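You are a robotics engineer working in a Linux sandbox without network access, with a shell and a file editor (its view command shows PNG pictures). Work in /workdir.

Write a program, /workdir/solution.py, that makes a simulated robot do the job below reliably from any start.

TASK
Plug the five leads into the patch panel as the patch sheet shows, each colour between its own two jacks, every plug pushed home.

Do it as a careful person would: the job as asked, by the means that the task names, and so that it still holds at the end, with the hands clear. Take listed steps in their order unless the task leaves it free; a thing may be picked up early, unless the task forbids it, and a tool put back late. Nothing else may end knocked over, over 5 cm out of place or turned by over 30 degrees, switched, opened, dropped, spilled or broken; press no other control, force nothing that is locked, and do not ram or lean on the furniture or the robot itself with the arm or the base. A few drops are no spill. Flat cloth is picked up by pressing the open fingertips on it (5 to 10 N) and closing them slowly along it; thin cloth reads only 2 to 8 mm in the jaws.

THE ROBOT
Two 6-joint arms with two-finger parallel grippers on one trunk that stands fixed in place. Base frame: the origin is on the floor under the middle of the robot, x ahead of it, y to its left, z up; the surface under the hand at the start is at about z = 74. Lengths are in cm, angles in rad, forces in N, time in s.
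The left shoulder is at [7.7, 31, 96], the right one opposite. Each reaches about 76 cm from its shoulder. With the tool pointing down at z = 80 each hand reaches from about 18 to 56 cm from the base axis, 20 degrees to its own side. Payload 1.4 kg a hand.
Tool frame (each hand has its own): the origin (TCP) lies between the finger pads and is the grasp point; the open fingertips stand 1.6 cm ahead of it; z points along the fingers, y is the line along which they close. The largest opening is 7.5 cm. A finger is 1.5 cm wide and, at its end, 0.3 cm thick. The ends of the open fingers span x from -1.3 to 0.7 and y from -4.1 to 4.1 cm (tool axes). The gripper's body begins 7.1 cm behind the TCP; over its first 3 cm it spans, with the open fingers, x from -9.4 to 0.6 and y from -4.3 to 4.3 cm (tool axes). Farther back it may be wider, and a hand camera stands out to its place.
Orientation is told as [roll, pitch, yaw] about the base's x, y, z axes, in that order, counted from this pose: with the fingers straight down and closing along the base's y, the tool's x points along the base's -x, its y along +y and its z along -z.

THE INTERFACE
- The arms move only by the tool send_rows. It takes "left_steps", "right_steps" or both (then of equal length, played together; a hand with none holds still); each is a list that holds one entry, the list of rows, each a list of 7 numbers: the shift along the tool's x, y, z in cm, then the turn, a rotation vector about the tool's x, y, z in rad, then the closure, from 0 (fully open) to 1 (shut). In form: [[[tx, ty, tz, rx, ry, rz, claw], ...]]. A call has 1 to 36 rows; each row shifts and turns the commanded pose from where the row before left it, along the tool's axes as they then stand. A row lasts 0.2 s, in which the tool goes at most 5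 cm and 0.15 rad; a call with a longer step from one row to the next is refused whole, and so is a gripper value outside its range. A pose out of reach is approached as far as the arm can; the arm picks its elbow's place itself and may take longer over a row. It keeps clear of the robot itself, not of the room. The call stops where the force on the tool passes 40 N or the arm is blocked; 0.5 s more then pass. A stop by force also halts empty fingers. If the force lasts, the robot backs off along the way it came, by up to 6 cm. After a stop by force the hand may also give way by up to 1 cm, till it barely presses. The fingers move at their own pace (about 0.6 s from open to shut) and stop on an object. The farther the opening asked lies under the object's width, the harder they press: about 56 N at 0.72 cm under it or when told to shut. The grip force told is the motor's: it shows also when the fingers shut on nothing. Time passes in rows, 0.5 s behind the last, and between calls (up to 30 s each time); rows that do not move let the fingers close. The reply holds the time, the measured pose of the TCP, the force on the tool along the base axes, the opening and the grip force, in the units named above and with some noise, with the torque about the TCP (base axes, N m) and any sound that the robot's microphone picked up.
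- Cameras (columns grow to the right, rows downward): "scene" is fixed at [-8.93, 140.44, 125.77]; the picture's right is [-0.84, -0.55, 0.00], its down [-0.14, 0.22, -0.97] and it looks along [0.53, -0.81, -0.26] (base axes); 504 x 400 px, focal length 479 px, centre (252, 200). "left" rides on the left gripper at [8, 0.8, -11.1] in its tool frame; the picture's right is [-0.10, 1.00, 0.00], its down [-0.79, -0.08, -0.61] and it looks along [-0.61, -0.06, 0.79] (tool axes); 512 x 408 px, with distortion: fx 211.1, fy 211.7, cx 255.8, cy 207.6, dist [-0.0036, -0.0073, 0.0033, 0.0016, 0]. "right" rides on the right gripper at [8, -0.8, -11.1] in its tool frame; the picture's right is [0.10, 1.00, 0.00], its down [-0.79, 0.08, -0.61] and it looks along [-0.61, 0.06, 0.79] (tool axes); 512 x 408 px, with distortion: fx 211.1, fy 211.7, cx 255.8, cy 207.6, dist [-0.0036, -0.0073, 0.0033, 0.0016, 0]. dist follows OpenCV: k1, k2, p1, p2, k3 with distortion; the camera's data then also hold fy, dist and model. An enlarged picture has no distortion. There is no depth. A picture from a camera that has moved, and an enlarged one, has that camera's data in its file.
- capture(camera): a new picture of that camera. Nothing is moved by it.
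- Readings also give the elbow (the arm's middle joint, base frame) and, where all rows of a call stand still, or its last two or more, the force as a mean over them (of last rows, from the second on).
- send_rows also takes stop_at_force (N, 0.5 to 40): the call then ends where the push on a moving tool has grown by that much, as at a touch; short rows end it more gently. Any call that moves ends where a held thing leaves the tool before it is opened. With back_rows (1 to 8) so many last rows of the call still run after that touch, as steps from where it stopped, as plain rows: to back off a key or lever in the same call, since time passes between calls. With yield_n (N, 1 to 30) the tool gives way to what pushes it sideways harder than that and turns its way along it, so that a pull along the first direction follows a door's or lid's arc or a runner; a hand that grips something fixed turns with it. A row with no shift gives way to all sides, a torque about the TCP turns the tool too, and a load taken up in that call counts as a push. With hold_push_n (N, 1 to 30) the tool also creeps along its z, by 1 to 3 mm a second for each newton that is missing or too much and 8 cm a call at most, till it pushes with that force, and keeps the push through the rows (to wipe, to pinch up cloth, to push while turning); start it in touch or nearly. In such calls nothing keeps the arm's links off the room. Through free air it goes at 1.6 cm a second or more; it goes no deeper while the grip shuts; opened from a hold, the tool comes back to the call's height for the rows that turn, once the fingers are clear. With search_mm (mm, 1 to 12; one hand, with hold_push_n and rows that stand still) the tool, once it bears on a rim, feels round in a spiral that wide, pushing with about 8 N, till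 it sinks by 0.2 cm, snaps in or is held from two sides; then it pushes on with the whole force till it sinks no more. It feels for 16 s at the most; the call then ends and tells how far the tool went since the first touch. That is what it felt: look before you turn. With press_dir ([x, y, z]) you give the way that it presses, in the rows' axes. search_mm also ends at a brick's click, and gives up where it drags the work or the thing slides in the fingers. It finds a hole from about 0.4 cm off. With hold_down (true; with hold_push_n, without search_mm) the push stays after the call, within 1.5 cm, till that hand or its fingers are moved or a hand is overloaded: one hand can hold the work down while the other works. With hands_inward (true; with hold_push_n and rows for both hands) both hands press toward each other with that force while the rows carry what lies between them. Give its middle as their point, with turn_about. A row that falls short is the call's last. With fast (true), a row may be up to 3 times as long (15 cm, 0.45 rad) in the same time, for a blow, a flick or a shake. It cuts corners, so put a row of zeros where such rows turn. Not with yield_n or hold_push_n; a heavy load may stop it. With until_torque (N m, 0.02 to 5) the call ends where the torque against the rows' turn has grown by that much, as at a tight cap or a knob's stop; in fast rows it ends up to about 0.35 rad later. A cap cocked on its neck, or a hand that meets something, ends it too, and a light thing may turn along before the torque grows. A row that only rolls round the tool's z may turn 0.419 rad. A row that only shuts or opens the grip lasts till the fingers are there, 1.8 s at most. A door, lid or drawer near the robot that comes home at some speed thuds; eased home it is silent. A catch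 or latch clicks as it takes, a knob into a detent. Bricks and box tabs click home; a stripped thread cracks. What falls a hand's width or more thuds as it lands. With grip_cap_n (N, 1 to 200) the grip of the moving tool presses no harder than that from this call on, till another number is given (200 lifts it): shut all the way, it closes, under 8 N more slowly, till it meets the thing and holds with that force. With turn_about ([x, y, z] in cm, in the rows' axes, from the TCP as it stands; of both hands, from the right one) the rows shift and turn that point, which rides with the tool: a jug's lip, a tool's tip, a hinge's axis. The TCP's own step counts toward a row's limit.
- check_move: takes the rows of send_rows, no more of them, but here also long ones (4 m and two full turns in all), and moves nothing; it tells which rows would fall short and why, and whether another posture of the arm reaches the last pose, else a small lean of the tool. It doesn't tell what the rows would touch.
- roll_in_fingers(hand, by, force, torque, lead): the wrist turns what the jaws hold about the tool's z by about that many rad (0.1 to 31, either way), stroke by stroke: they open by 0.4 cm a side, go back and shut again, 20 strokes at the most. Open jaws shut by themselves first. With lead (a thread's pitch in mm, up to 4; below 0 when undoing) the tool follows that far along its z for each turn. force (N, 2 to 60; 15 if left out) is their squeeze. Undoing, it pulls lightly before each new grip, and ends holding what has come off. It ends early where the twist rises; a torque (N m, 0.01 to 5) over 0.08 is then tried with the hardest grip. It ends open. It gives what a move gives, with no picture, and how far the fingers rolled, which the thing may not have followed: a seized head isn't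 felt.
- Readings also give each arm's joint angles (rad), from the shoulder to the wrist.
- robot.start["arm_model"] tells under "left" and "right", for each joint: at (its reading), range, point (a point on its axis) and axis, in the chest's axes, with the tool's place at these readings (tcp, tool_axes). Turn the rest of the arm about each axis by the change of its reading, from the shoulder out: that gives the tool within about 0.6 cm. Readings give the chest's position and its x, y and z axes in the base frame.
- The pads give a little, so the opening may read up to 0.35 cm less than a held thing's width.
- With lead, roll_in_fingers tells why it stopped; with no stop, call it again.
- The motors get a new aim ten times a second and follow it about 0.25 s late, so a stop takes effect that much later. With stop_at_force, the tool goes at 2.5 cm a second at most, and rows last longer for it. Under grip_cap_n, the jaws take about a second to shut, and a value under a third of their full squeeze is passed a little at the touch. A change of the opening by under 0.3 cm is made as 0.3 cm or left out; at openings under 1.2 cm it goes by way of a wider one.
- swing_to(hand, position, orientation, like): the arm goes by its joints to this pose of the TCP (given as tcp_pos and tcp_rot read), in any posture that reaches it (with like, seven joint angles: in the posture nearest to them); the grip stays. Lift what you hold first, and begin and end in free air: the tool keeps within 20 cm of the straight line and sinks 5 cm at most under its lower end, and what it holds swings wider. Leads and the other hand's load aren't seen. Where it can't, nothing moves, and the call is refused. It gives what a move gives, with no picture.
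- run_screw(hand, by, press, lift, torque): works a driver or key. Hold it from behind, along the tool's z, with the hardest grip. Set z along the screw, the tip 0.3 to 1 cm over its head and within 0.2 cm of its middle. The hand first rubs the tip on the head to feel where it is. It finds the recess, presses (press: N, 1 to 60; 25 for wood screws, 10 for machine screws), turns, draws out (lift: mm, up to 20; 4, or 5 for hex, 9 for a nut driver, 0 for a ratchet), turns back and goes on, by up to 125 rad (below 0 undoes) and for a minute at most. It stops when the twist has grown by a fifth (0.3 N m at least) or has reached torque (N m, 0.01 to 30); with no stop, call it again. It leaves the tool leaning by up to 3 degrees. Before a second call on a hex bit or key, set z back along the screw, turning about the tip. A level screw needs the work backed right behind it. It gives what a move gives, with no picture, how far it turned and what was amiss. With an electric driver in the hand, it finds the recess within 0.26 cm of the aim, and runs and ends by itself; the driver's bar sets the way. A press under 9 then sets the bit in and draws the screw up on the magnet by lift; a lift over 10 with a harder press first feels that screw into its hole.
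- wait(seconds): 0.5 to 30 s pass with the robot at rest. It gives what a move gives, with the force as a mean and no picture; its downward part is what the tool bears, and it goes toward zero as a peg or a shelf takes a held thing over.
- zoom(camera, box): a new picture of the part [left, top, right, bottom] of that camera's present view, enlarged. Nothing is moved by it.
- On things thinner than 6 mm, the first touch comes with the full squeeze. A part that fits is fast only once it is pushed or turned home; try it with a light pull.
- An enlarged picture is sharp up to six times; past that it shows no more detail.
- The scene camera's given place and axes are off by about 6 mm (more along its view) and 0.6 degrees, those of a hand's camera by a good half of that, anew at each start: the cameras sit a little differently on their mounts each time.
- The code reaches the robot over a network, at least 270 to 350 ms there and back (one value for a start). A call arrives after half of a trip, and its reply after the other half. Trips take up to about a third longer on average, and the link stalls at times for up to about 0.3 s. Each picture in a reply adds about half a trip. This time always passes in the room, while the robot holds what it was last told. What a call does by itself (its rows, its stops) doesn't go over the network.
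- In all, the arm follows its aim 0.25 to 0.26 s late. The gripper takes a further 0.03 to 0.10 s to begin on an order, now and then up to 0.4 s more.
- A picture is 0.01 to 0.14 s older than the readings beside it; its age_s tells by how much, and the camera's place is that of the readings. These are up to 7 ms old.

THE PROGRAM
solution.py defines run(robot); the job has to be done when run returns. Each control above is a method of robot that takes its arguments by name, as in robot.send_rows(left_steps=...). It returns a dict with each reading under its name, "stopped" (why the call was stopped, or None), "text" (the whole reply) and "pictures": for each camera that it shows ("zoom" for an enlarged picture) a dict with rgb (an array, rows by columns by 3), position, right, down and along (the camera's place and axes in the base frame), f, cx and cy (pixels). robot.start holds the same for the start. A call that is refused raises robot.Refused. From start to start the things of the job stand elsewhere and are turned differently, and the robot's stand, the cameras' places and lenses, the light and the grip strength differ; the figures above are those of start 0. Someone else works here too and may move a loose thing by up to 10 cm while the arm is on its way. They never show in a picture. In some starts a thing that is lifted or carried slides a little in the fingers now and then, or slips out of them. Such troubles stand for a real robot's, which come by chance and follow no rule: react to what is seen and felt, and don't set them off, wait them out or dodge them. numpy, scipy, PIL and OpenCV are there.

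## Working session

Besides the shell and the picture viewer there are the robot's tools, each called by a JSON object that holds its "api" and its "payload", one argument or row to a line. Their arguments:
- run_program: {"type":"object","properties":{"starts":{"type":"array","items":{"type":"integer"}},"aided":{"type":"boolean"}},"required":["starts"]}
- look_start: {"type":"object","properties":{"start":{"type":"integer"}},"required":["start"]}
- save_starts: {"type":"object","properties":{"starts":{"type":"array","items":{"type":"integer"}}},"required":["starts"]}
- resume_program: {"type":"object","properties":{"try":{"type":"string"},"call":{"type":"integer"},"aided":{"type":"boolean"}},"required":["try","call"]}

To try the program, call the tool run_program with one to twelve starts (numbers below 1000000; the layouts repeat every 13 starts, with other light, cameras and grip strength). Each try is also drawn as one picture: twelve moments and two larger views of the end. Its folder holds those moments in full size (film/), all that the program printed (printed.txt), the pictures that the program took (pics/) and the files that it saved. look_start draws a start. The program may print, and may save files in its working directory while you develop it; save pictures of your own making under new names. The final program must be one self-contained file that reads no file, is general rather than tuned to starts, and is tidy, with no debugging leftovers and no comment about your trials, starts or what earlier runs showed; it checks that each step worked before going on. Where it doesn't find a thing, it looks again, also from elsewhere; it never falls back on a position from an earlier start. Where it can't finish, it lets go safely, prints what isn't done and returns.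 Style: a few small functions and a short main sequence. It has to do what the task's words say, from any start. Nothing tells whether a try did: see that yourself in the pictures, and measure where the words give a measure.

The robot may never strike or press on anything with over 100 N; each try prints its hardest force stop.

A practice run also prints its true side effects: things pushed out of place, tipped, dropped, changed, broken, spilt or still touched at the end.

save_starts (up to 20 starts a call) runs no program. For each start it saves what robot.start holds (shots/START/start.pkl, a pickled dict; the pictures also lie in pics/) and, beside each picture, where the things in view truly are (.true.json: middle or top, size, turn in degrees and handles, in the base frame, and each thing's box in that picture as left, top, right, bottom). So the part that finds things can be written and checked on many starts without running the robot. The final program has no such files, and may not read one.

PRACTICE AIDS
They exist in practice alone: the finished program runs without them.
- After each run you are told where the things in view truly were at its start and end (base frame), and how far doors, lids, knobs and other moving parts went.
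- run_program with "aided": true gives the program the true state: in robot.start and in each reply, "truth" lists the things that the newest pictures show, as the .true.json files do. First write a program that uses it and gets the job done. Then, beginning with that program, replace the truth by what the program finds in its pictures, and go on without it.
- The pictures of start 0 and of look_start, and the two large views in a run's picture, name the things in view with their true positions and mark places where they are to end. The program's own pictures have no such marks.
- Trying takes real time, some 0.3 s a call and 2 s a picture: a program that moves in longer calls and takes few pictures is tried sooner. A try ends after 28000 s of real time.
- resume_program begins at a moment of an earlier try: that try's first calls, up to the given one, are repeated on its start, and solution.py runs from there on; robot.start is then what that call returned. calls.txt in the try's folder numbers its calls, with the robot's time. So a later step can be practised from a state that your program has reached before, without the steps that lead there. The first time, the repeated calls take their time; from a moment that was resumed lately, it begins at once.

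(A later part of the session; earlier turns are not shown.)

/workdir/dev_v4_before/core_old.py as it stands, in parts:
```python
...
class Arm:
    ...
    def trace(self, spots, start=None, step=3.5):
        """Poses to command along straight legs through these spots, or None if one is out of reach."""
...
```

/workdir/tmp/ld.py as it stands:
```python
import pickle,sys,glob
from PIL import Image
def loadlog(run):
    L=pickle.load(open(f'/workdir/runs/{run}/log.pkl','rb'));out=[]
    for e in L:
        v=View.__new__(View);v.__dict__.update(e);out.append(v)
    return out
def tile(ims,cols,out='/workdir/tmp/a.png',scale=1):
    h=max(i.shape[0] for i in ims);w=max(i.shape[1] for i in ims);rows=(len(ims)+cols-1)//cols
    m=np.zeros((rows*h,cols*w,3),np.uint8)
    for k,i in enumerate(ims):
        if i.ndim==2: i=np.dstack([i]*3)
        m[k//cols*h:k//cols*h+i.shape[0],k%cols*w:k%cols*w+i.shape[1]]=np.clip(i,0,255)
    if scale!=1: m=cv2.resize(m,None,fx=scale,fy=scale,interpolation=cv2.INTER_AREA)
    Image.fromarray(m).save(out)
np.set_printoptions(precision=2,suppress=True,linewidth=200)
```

```bash
cd /workdir && grep -n "ring #61 " -B3 -A40 runs/027_start31/trace.txt | cut -c1-190
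```

```text
91-  288      steps -0.30,-0.21,-0.50 | 0.39,-0.04,0.22 | 0.20,0.06,0.27 | 0.05,-0.08,-0.18 | -0.01,0.08,-0.05 | -0.07,0.05,-0.03
92-  288    take right red <52.3 -29.2 74.7 y7 r-4> pitch,yaw [-0.7  0. ] -> [ 0.07 -0.   -0.01] 1.38
93-  308    carry True T[35.18  6.   78.42 -0.   -0.7  -0.  ] 1.35 dev 0.8 1.2 0.6 0.5 0.7 0.4 0.5 0.6 0.6 0.5 0.7 0.9 0.1
94:  312      ring #61 [ 0.   -0.24 -0.03] q0.60
95-  312      fit aim red #61 <38.3 6.1 77.3 y-0 r-4> q0.95 d [ 0.06 -0.1  -0.1 ] [ 0.    0.07 -0.  ]
96-  312      fit aim red #61 <38.7 6.1 77.1 y0 r-3> q0.98 d [ 0.45 -0.06 -0.22] [-0.    0.05  0.01]
97-  312      fit aim red #61 <38.9 6.1 77.1 y0 r-2> q0.98 d [ 0.54 -0.05 -0.39] [-0.    0.23  0.01]
98-  322      push (4, 0, 0) True [-3.33  0.16 -0.39] [-0.2  1.1  1.1] [-6.5, 0.3, 1.9] 1.35 dev 3.8
99-  328      push (6, 0.1, 0) True [-3.3   0.07 -0.31] [1.2 1.2 1.1] [-7.4, -2.4, -0.5] 1.35 dev 4.9
100-  334      push (4, 0, 0.8) True [-3.36  0.19 -0.4 ] [-0.8  0.9  0.9] [-7.2, -3.1, -0.5] 1.35 dev 4.0
101-  340      push (8, 0.1, 0) True [-3.23  0.01 -0.29] [0.8 1.4 0.8] [-9.1, -3.2, 0.6] 1.35 dev 6.0
102-  346      push (11, 0.1, 0) True [-3.14 -0.09 -0.34] [1.  1.4 0.7] [-11.9, -3.6, 0.8] 1.35 dev 7.8
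103-  348      push (0,) True [-3.5   0.31 -0.46] [0.8 2.1 1.4] [-3.3, -1.3, 1.2] 1.35 dev 1.8
104-  350      steps -0.39,-0.08,-0.24 | 0.08,0.25,0.19 | -0.01,-0.02,-0.15 | -0.49,-0.12,-0.37 | -0.09,-0.16,-0.11 | 0.04,0.05,0.13 | -0.10,0.04,0.07 | -0.56,0.12,-0.06 | -1.05,0.15,-0.29
105-  350    enter False
106-  354      ring #62 [ 0.   -0.28 -0.01] q0.54
107-  354      fit aim red #62 <36.7 6.0 77.5 y0 r-2> q0.98 d [ 0.08 -0.1  -0.08] [-0.    0.04  0.  ]
108-  354      fit aim red #62 <37.0 6.1 77.4 y0 r-1> q0.99 d [ 0.42 -0.06 -0.19] [-0.    0.02  0.01]
109-  354      fit aim red #62 <37.2 6.1 77.3 y0 r-0> q0.99 d [ 0.51 -0.05 -0.35] [-0.    0.21  0.  ]
110-  365      push (4, 0, 0) True [-3.31  0.03 -0.31] [-0.9  1.2  0.7] [-5.2, 1.6, 0.9] 1.35 dev 3.1
111-  371      push (6, 0.1, 0) True [-3.29 -0.04 -0.23] [-0.   1.6  0.5] [-9.1, -2.7, 0.5] 1.35 dev 4.2
112-  377      push (4, 0, 0.8) True [-3.31  0.1  -0.28] [-1.6  1.6  0.4] [-7.0, -4.1, 0.4] 1.35 dev 3.2
113-  383      push (8, 0.1, 0) True [-3.2  -0.06 -0.28] [0.2 1.5 0.5] [-9.3, -3.1, 0.2] 1.35 dev 5.4
114-  389      push (11, 0.1, 0) True [-3.08 -0.21 -0.21] [0.3 1.9 0.4] [-11.3, -4.0, -1.4] 1.35 dev 7.1
115-  391      push (0,) True [-3.46  0.18 -0.33] [-0.4  2.3  0.9] [-2.4, -1.1, 1.0] 1.35 dev 1.4
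116-  393      steps -0.58,-0.01,0.44 | -0.04,0.15,0.35 | -0.01,0.27,-0.01 | 0.13,0.00,0.11 | -0.10,0.06,0.01 | -0.07,0.00,-0.02 | -0.12,-0.07,-0.07 | -0.55,0.01,-0.07 | -1.04,0.06,-0.28
117-  393    enter False
118-  396      ring #63 [ 0.   -0.24  0.  ] q0.77
119-  396      fit aim red #63 <38.8 5.8 77.1 y0 r-1> q0.98 d [ 0.18 -0.07 -0.1 ] [-0.    0.02  0.01]
120-  396      fit aim red #63 <39.0 5.8 77.0 y0 r-0> q0.99 d [ 0.35 -0.06 -0.15] [-0.    0.01  0.01]
121-  396      fit aim red #63 <39.2 5.9 77.0 y0 r0> q0.99 d [ 0.48 -0.05 -0.31] [-0.    0.19  0.01]
122-  407      push (4, 0, 0) True [-2.44 -0.15  0.15] [ 0.   0.4 -0.1] [-2.3, -0.7, -1.4] 1.35 dev 2.3
123-  413      push (6, 0.1, 0) True [-2.11 -0.3   0.27] [0.1 0.8 0.6] [-8.6, -3.8, 2.1] 1.35 dev 3.8
124-  419      push (4, 0, 0.8) True [-2.12 -0.19  0.23] [-1.8  1.   0.4] [-9.1, -4.4, 2.6] 1.35 dev 3.1
125-  425      push (8, 0.1, 0) True [-1.42 -0.31  0.41] [0.2 0.6 0.1] [-8.7, -1.7, 2.6] 1.35 dev 4.6
126-  425      steps 0.21,0.34,1.05 | -0.02,-0.07,-0.07 | -0.26,-0.07,-0.28 | -0.06,0.00,0.06 | 0.05,-0.00,0.20 | -0.00,0.09,0.04 | -0.08,0.07,-0.07 | -0.30,0.02,0.05 | -0.81,-0.03,0.09
127-  425    enter True
128-  431      push (10,) True [-1.01 -0.36  0.47] [ 0.4  0.9 -0.3] [-13.8, -3.6, 3.5] 1.35 dev 6.1
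129-  438    ! right push {'heard': 'snap'} [44.04  5.38 79.09  0.02 -0.72 -0.04]
130-  438      push (14,) True [ 0.05 -0.44  0.59] [ 0.7  0.2 -0.8] [-13.5, -4.1, 1.3] 1.35 dev 8.0
131-  444      push (18,) True [ 0.22 -0.64  0.6 ] [-0.   0.8 -0.7] [-21.4, -4.2, 2.6] 1.35 dev 11.0
132-  446      push (0,) True [-0.34 -0.04  0.38] [0.2 1.4 0.5] [-2.8, 0.3, 3.5] 1.35 dev 1.5
133-  446    snapped True 
134-  450      seen #64 red -0.03
```

```bash
cd /workdir && cat > tmp/rq.py <<'EOF'
import sys,glob,re
out=[]
for p in sys.argv[1:]:
    for d in sorted(glob.glob('/workdir/runs/%s_start*'%p)):
        L=open(d+'/trace.txt').read().split('\n');ns=[]
        for l,m2 in zip(L,L[1:]):
            m=re.search(r'ring #(\d+) (\[.*\]) q([\d.]+)',l)
            if m and 'fit aim' in m2 and 0.45<=float(m.group(3))<=0.6: ns.append(m.group(1))
        if ns: out+=[d.split('/')[-1]]+ns
print(' '.join(out))
EOF
python3 tmp/rq.py 024 027 028; python3 tmp/show.py -c6 -s0.55 $(python3 tmp/rq.py 024 027 028)
```

```text
024_start15 56 82 024_start16 80 024_start18 56 57 91 024_start20 48 54 61 89 024_start23 56 62 82 024_start24 71 92 118 139 183 226 027_start26 81 027_start27 42 027_start30 56 97 027_start31 42 54 61 62
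```

View /workdir/tmp/a.png

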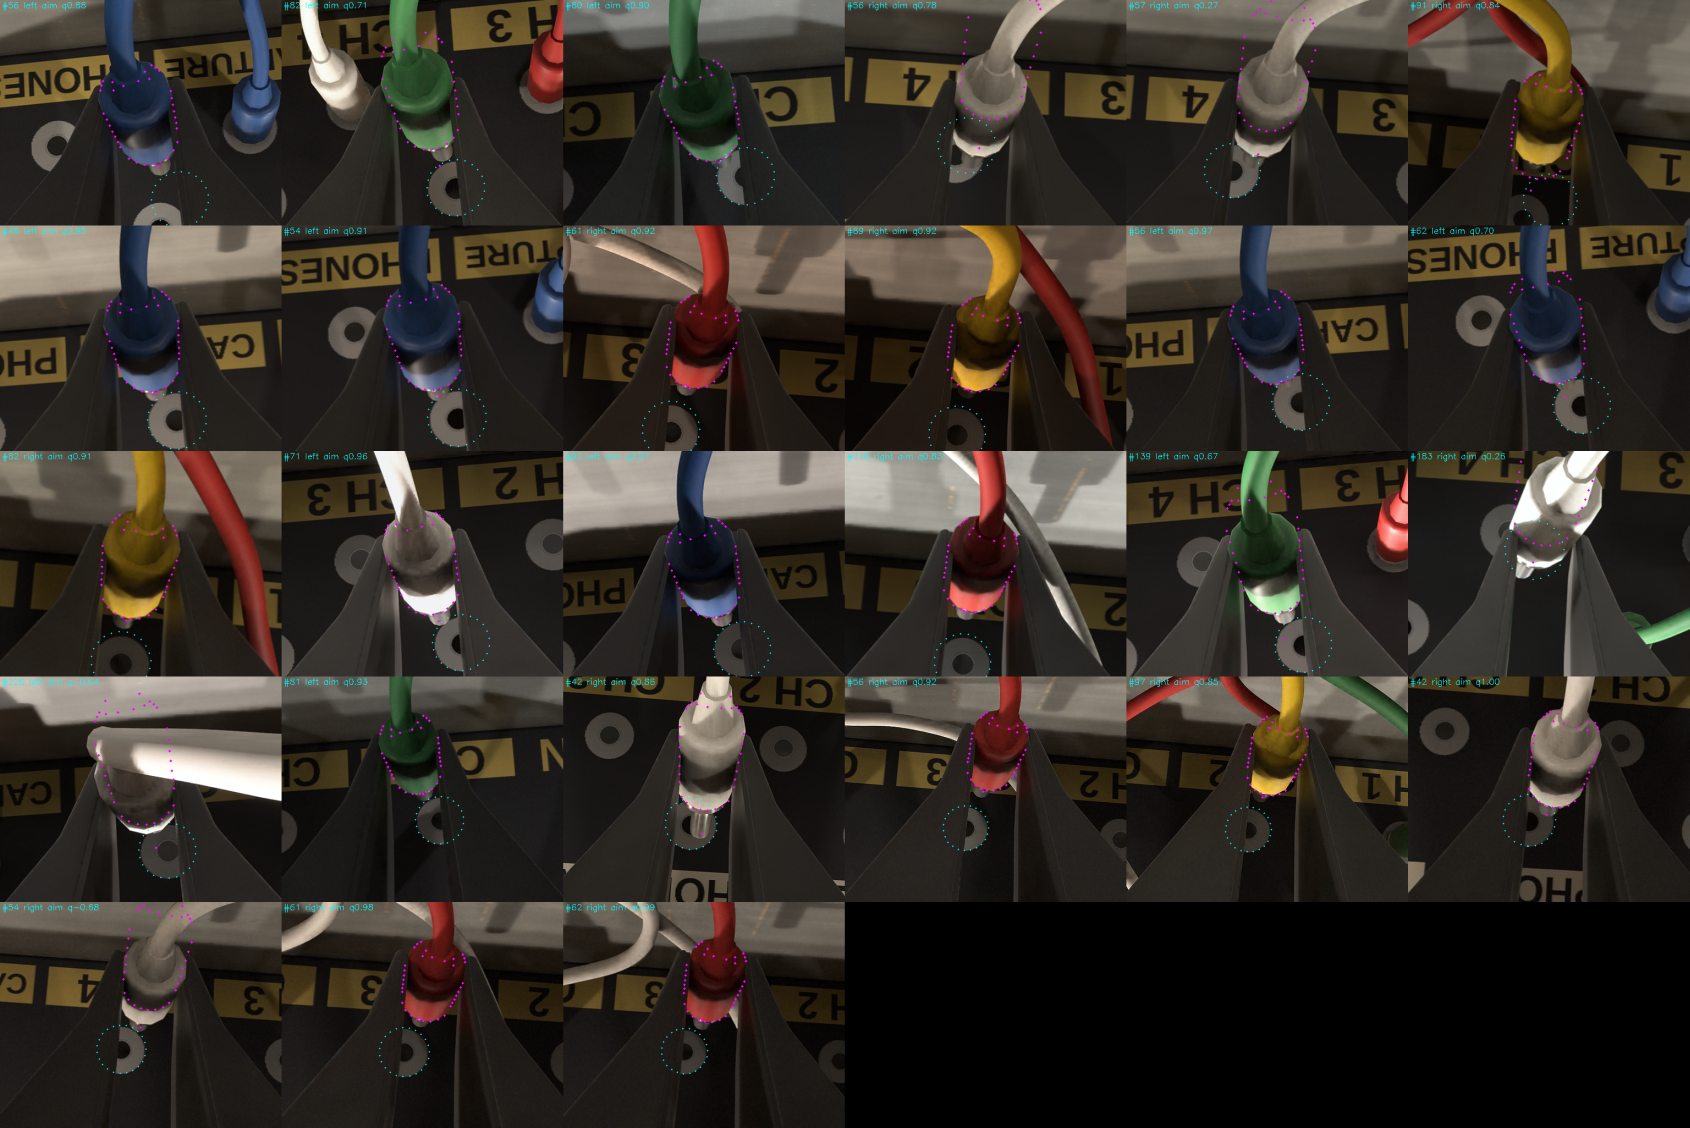

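```bash
cd /workdir && rm -rf dev_v5_before && cp -r dev dev_v5_before && awk 'length>120{print FILENAME": "FNR": "length}' dev/core.py dev/see.py dev/act.py | wc -l; awk 'length>120{print FILENAME":"FNR": "$0}' dev/core.py dev/see.py dev/act.py; which pyflakes flake8 pycodestyle black 2>/dev/null; cat tmp/mkresume.py | head -30
```

```text
18
dev/core.py:131:             miss = np.r_[pose[:3, 3] - self.error[12:] - now[:3, 3], 12 * cv2.Rodrigues(pose[:3, :3] @ now[:3, :3].T)[0].ravel()]
dev/core.py:162:             if self.reply["stopped"] or "out of reach" in self.reply["text"] or "now the measured" in self.reply["text"]:
dev/core.py:209:             half = np.clip((np.ptp(uv, axis=0) / 2 + margin) / [width, height], 1 / 12, 0.5).max() * np.array([width, height])
dev/see.py:31:     plain = [jack for jack in np.argsort(-likeness(rgb, view.arm.grey, "white")[0]) if jack not in sum(wiring.values(), [])]
dev/see.py:65:     """Pairs of points just inside and just outside these plugs' coloured part as seen from eye, the front edge first."""
dev/see.py:116:         cost = (0.004 if flanks else 0.02) * (steps ** 2).sum(1) - outline_match(view, colour, guess, steps * spread, band, flanks)
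dev/see.py:149:              (-0.6, (np.abs(along) < 2.2) & (across > 1.2) & (across < 1.7)), (-0.4, (along > 2.3) & (along < 4) & (across < 0.8))]
dev/see.py:154:     fits = [fit_plug(view, colour, guess @ plug_frame(0, 0, 0, flip), [0.6, 0.3, 0.05, 0.2, 0.04]) for flip in (0, np.pi)]
dev/see.py:210:     fits = [fit_either_way(view, colour, plug_frame(*grid[cell], yaws[scores[(..., *cell)].argmax()])) for cell in cells]
dev/act.py:87:         return [colour for colour in COLOURS if colour not in self.wiring or not self.home.issuperset(self.wiring[colour])]
dev/act.py:173:         if sum(quality > 0.8 for _, quality in found) < loose and all(distance(guess, other) > 1.3 for other, _ in found):
dev/act.py:199:     away = {colour: np.mean([abs(plug[1, 3] - job.panel[1, 3]) for plug in plugs]) for colour, plugs in job.lying.items()}
dev/act.py:211:     return job.tried(plug, arm, hold) < 2 and job.allows(arm, pose, raised(pose, HOVER), drawn(level(plug), -0.7) @ hold)
dev/act.py:225:     ways = [(arm, hold, jack, roll_for(job, arm, hold, jack)) for hold, arm, jack in product(PLUGGING_HOLDS, job.arms, jacks)]
dev/act.py:260:     return next(((costs[i], places[i][1]) for i in np.argsort(costs) if can_take(job, arm, places[i][1], hold)), (np.inf, None))
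dev/act.py:380:         aside = spiral * np.sin(0.5 * np.pi * share) * np.array([0, np.cos(6 * np.pi * share), np.sin(6 * np.pi * share)])
dev/act.py:483:     arms = [arm for arm in job.arms if job.allows(arm, drawn(seat, gap) @ hold) and arm.solve(drawn(seat, -5) @ hold)[1]]
dev/act.py:512:     free = [plug for plug in plugs if colour not in job.caught and job.tried(plug) < 3 and not crossed(view, colour, plug, 1)]
"""usage: mkresume.py RUN experiment.py  -> solution.py that rebuilds the Job of that run (for resume_program)"""
import sys,pickle,re,base64,zlib,os,numpy as np
run,exp=sys.argv[1:3]
d=f'/workdir/runs/{run}/'
if os.path.exists(d+'state.pkl'): S=pickle.load(open(d+'state.pkl','rb'))
else:
    st=pickle.load(open('/workdir/shots/%s/start.pkl'%run.split('start')[1],'rb'))
    for p in st['pictures'].values(): p['rgb']=np.zeros(p['rgb'].shape,np.uint8)
    S=dict(start=st,err=[],grey=[])
    L=open(d+'trace.txt').read().split('\n')
    for l in L[:2]:
        v=[np.array(x.split(),float) for x in re.findall(r'\[([^\]]*)\]',l)]
        S['err'].append(np.r_[np.radians(v[0]),v[1],np.radians(v[2]),v[3]]);S['grey'].append(v[5])
    S['panel']=pickle.load(open(d+'log.pkl','rb'))[-1]['panel'];S['wiring']=eval(L[2].split('wiring')[1])
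src=''.join(open('/workdir/dev/%s.py'%n).read() for n in('core','see','act','dbg'))
src+='\nimport base64,zlib\nS=pickle.loads(zlib.decompress(base64.b64decode(%r)))\n'%base64.b64encode(zlib.compress(pickle.dumps(S)))
src+='''
def rebuild(robot,filled={},holding=None):
    class Fake: start=S['start']
    job=Job(Fake);job.panel=S['panel'];job.wiring=S['wiring'];job.filled=dict(filled);job.home=set(filled)
    for a,e,g in zip(job.arms,S['err'],S['grey']):
        a.robot=robot;a.error=e;a.grey=g;a.note(robot.start);a.command=a.read;a.heard=''
        a.opening=0 if a.side==holding else a.width
    return job
def scene(robot,tag,box=(120,170,420,400)):
    r=robot.zoom(camera='scene',box=list(box));cv2.imwrite(tag+'.jpg',r['pictures']['zoom']['rgb'][...,::-1])
'''+open(exp).read()
open('/workdir/solution.py','w').write(src)
```

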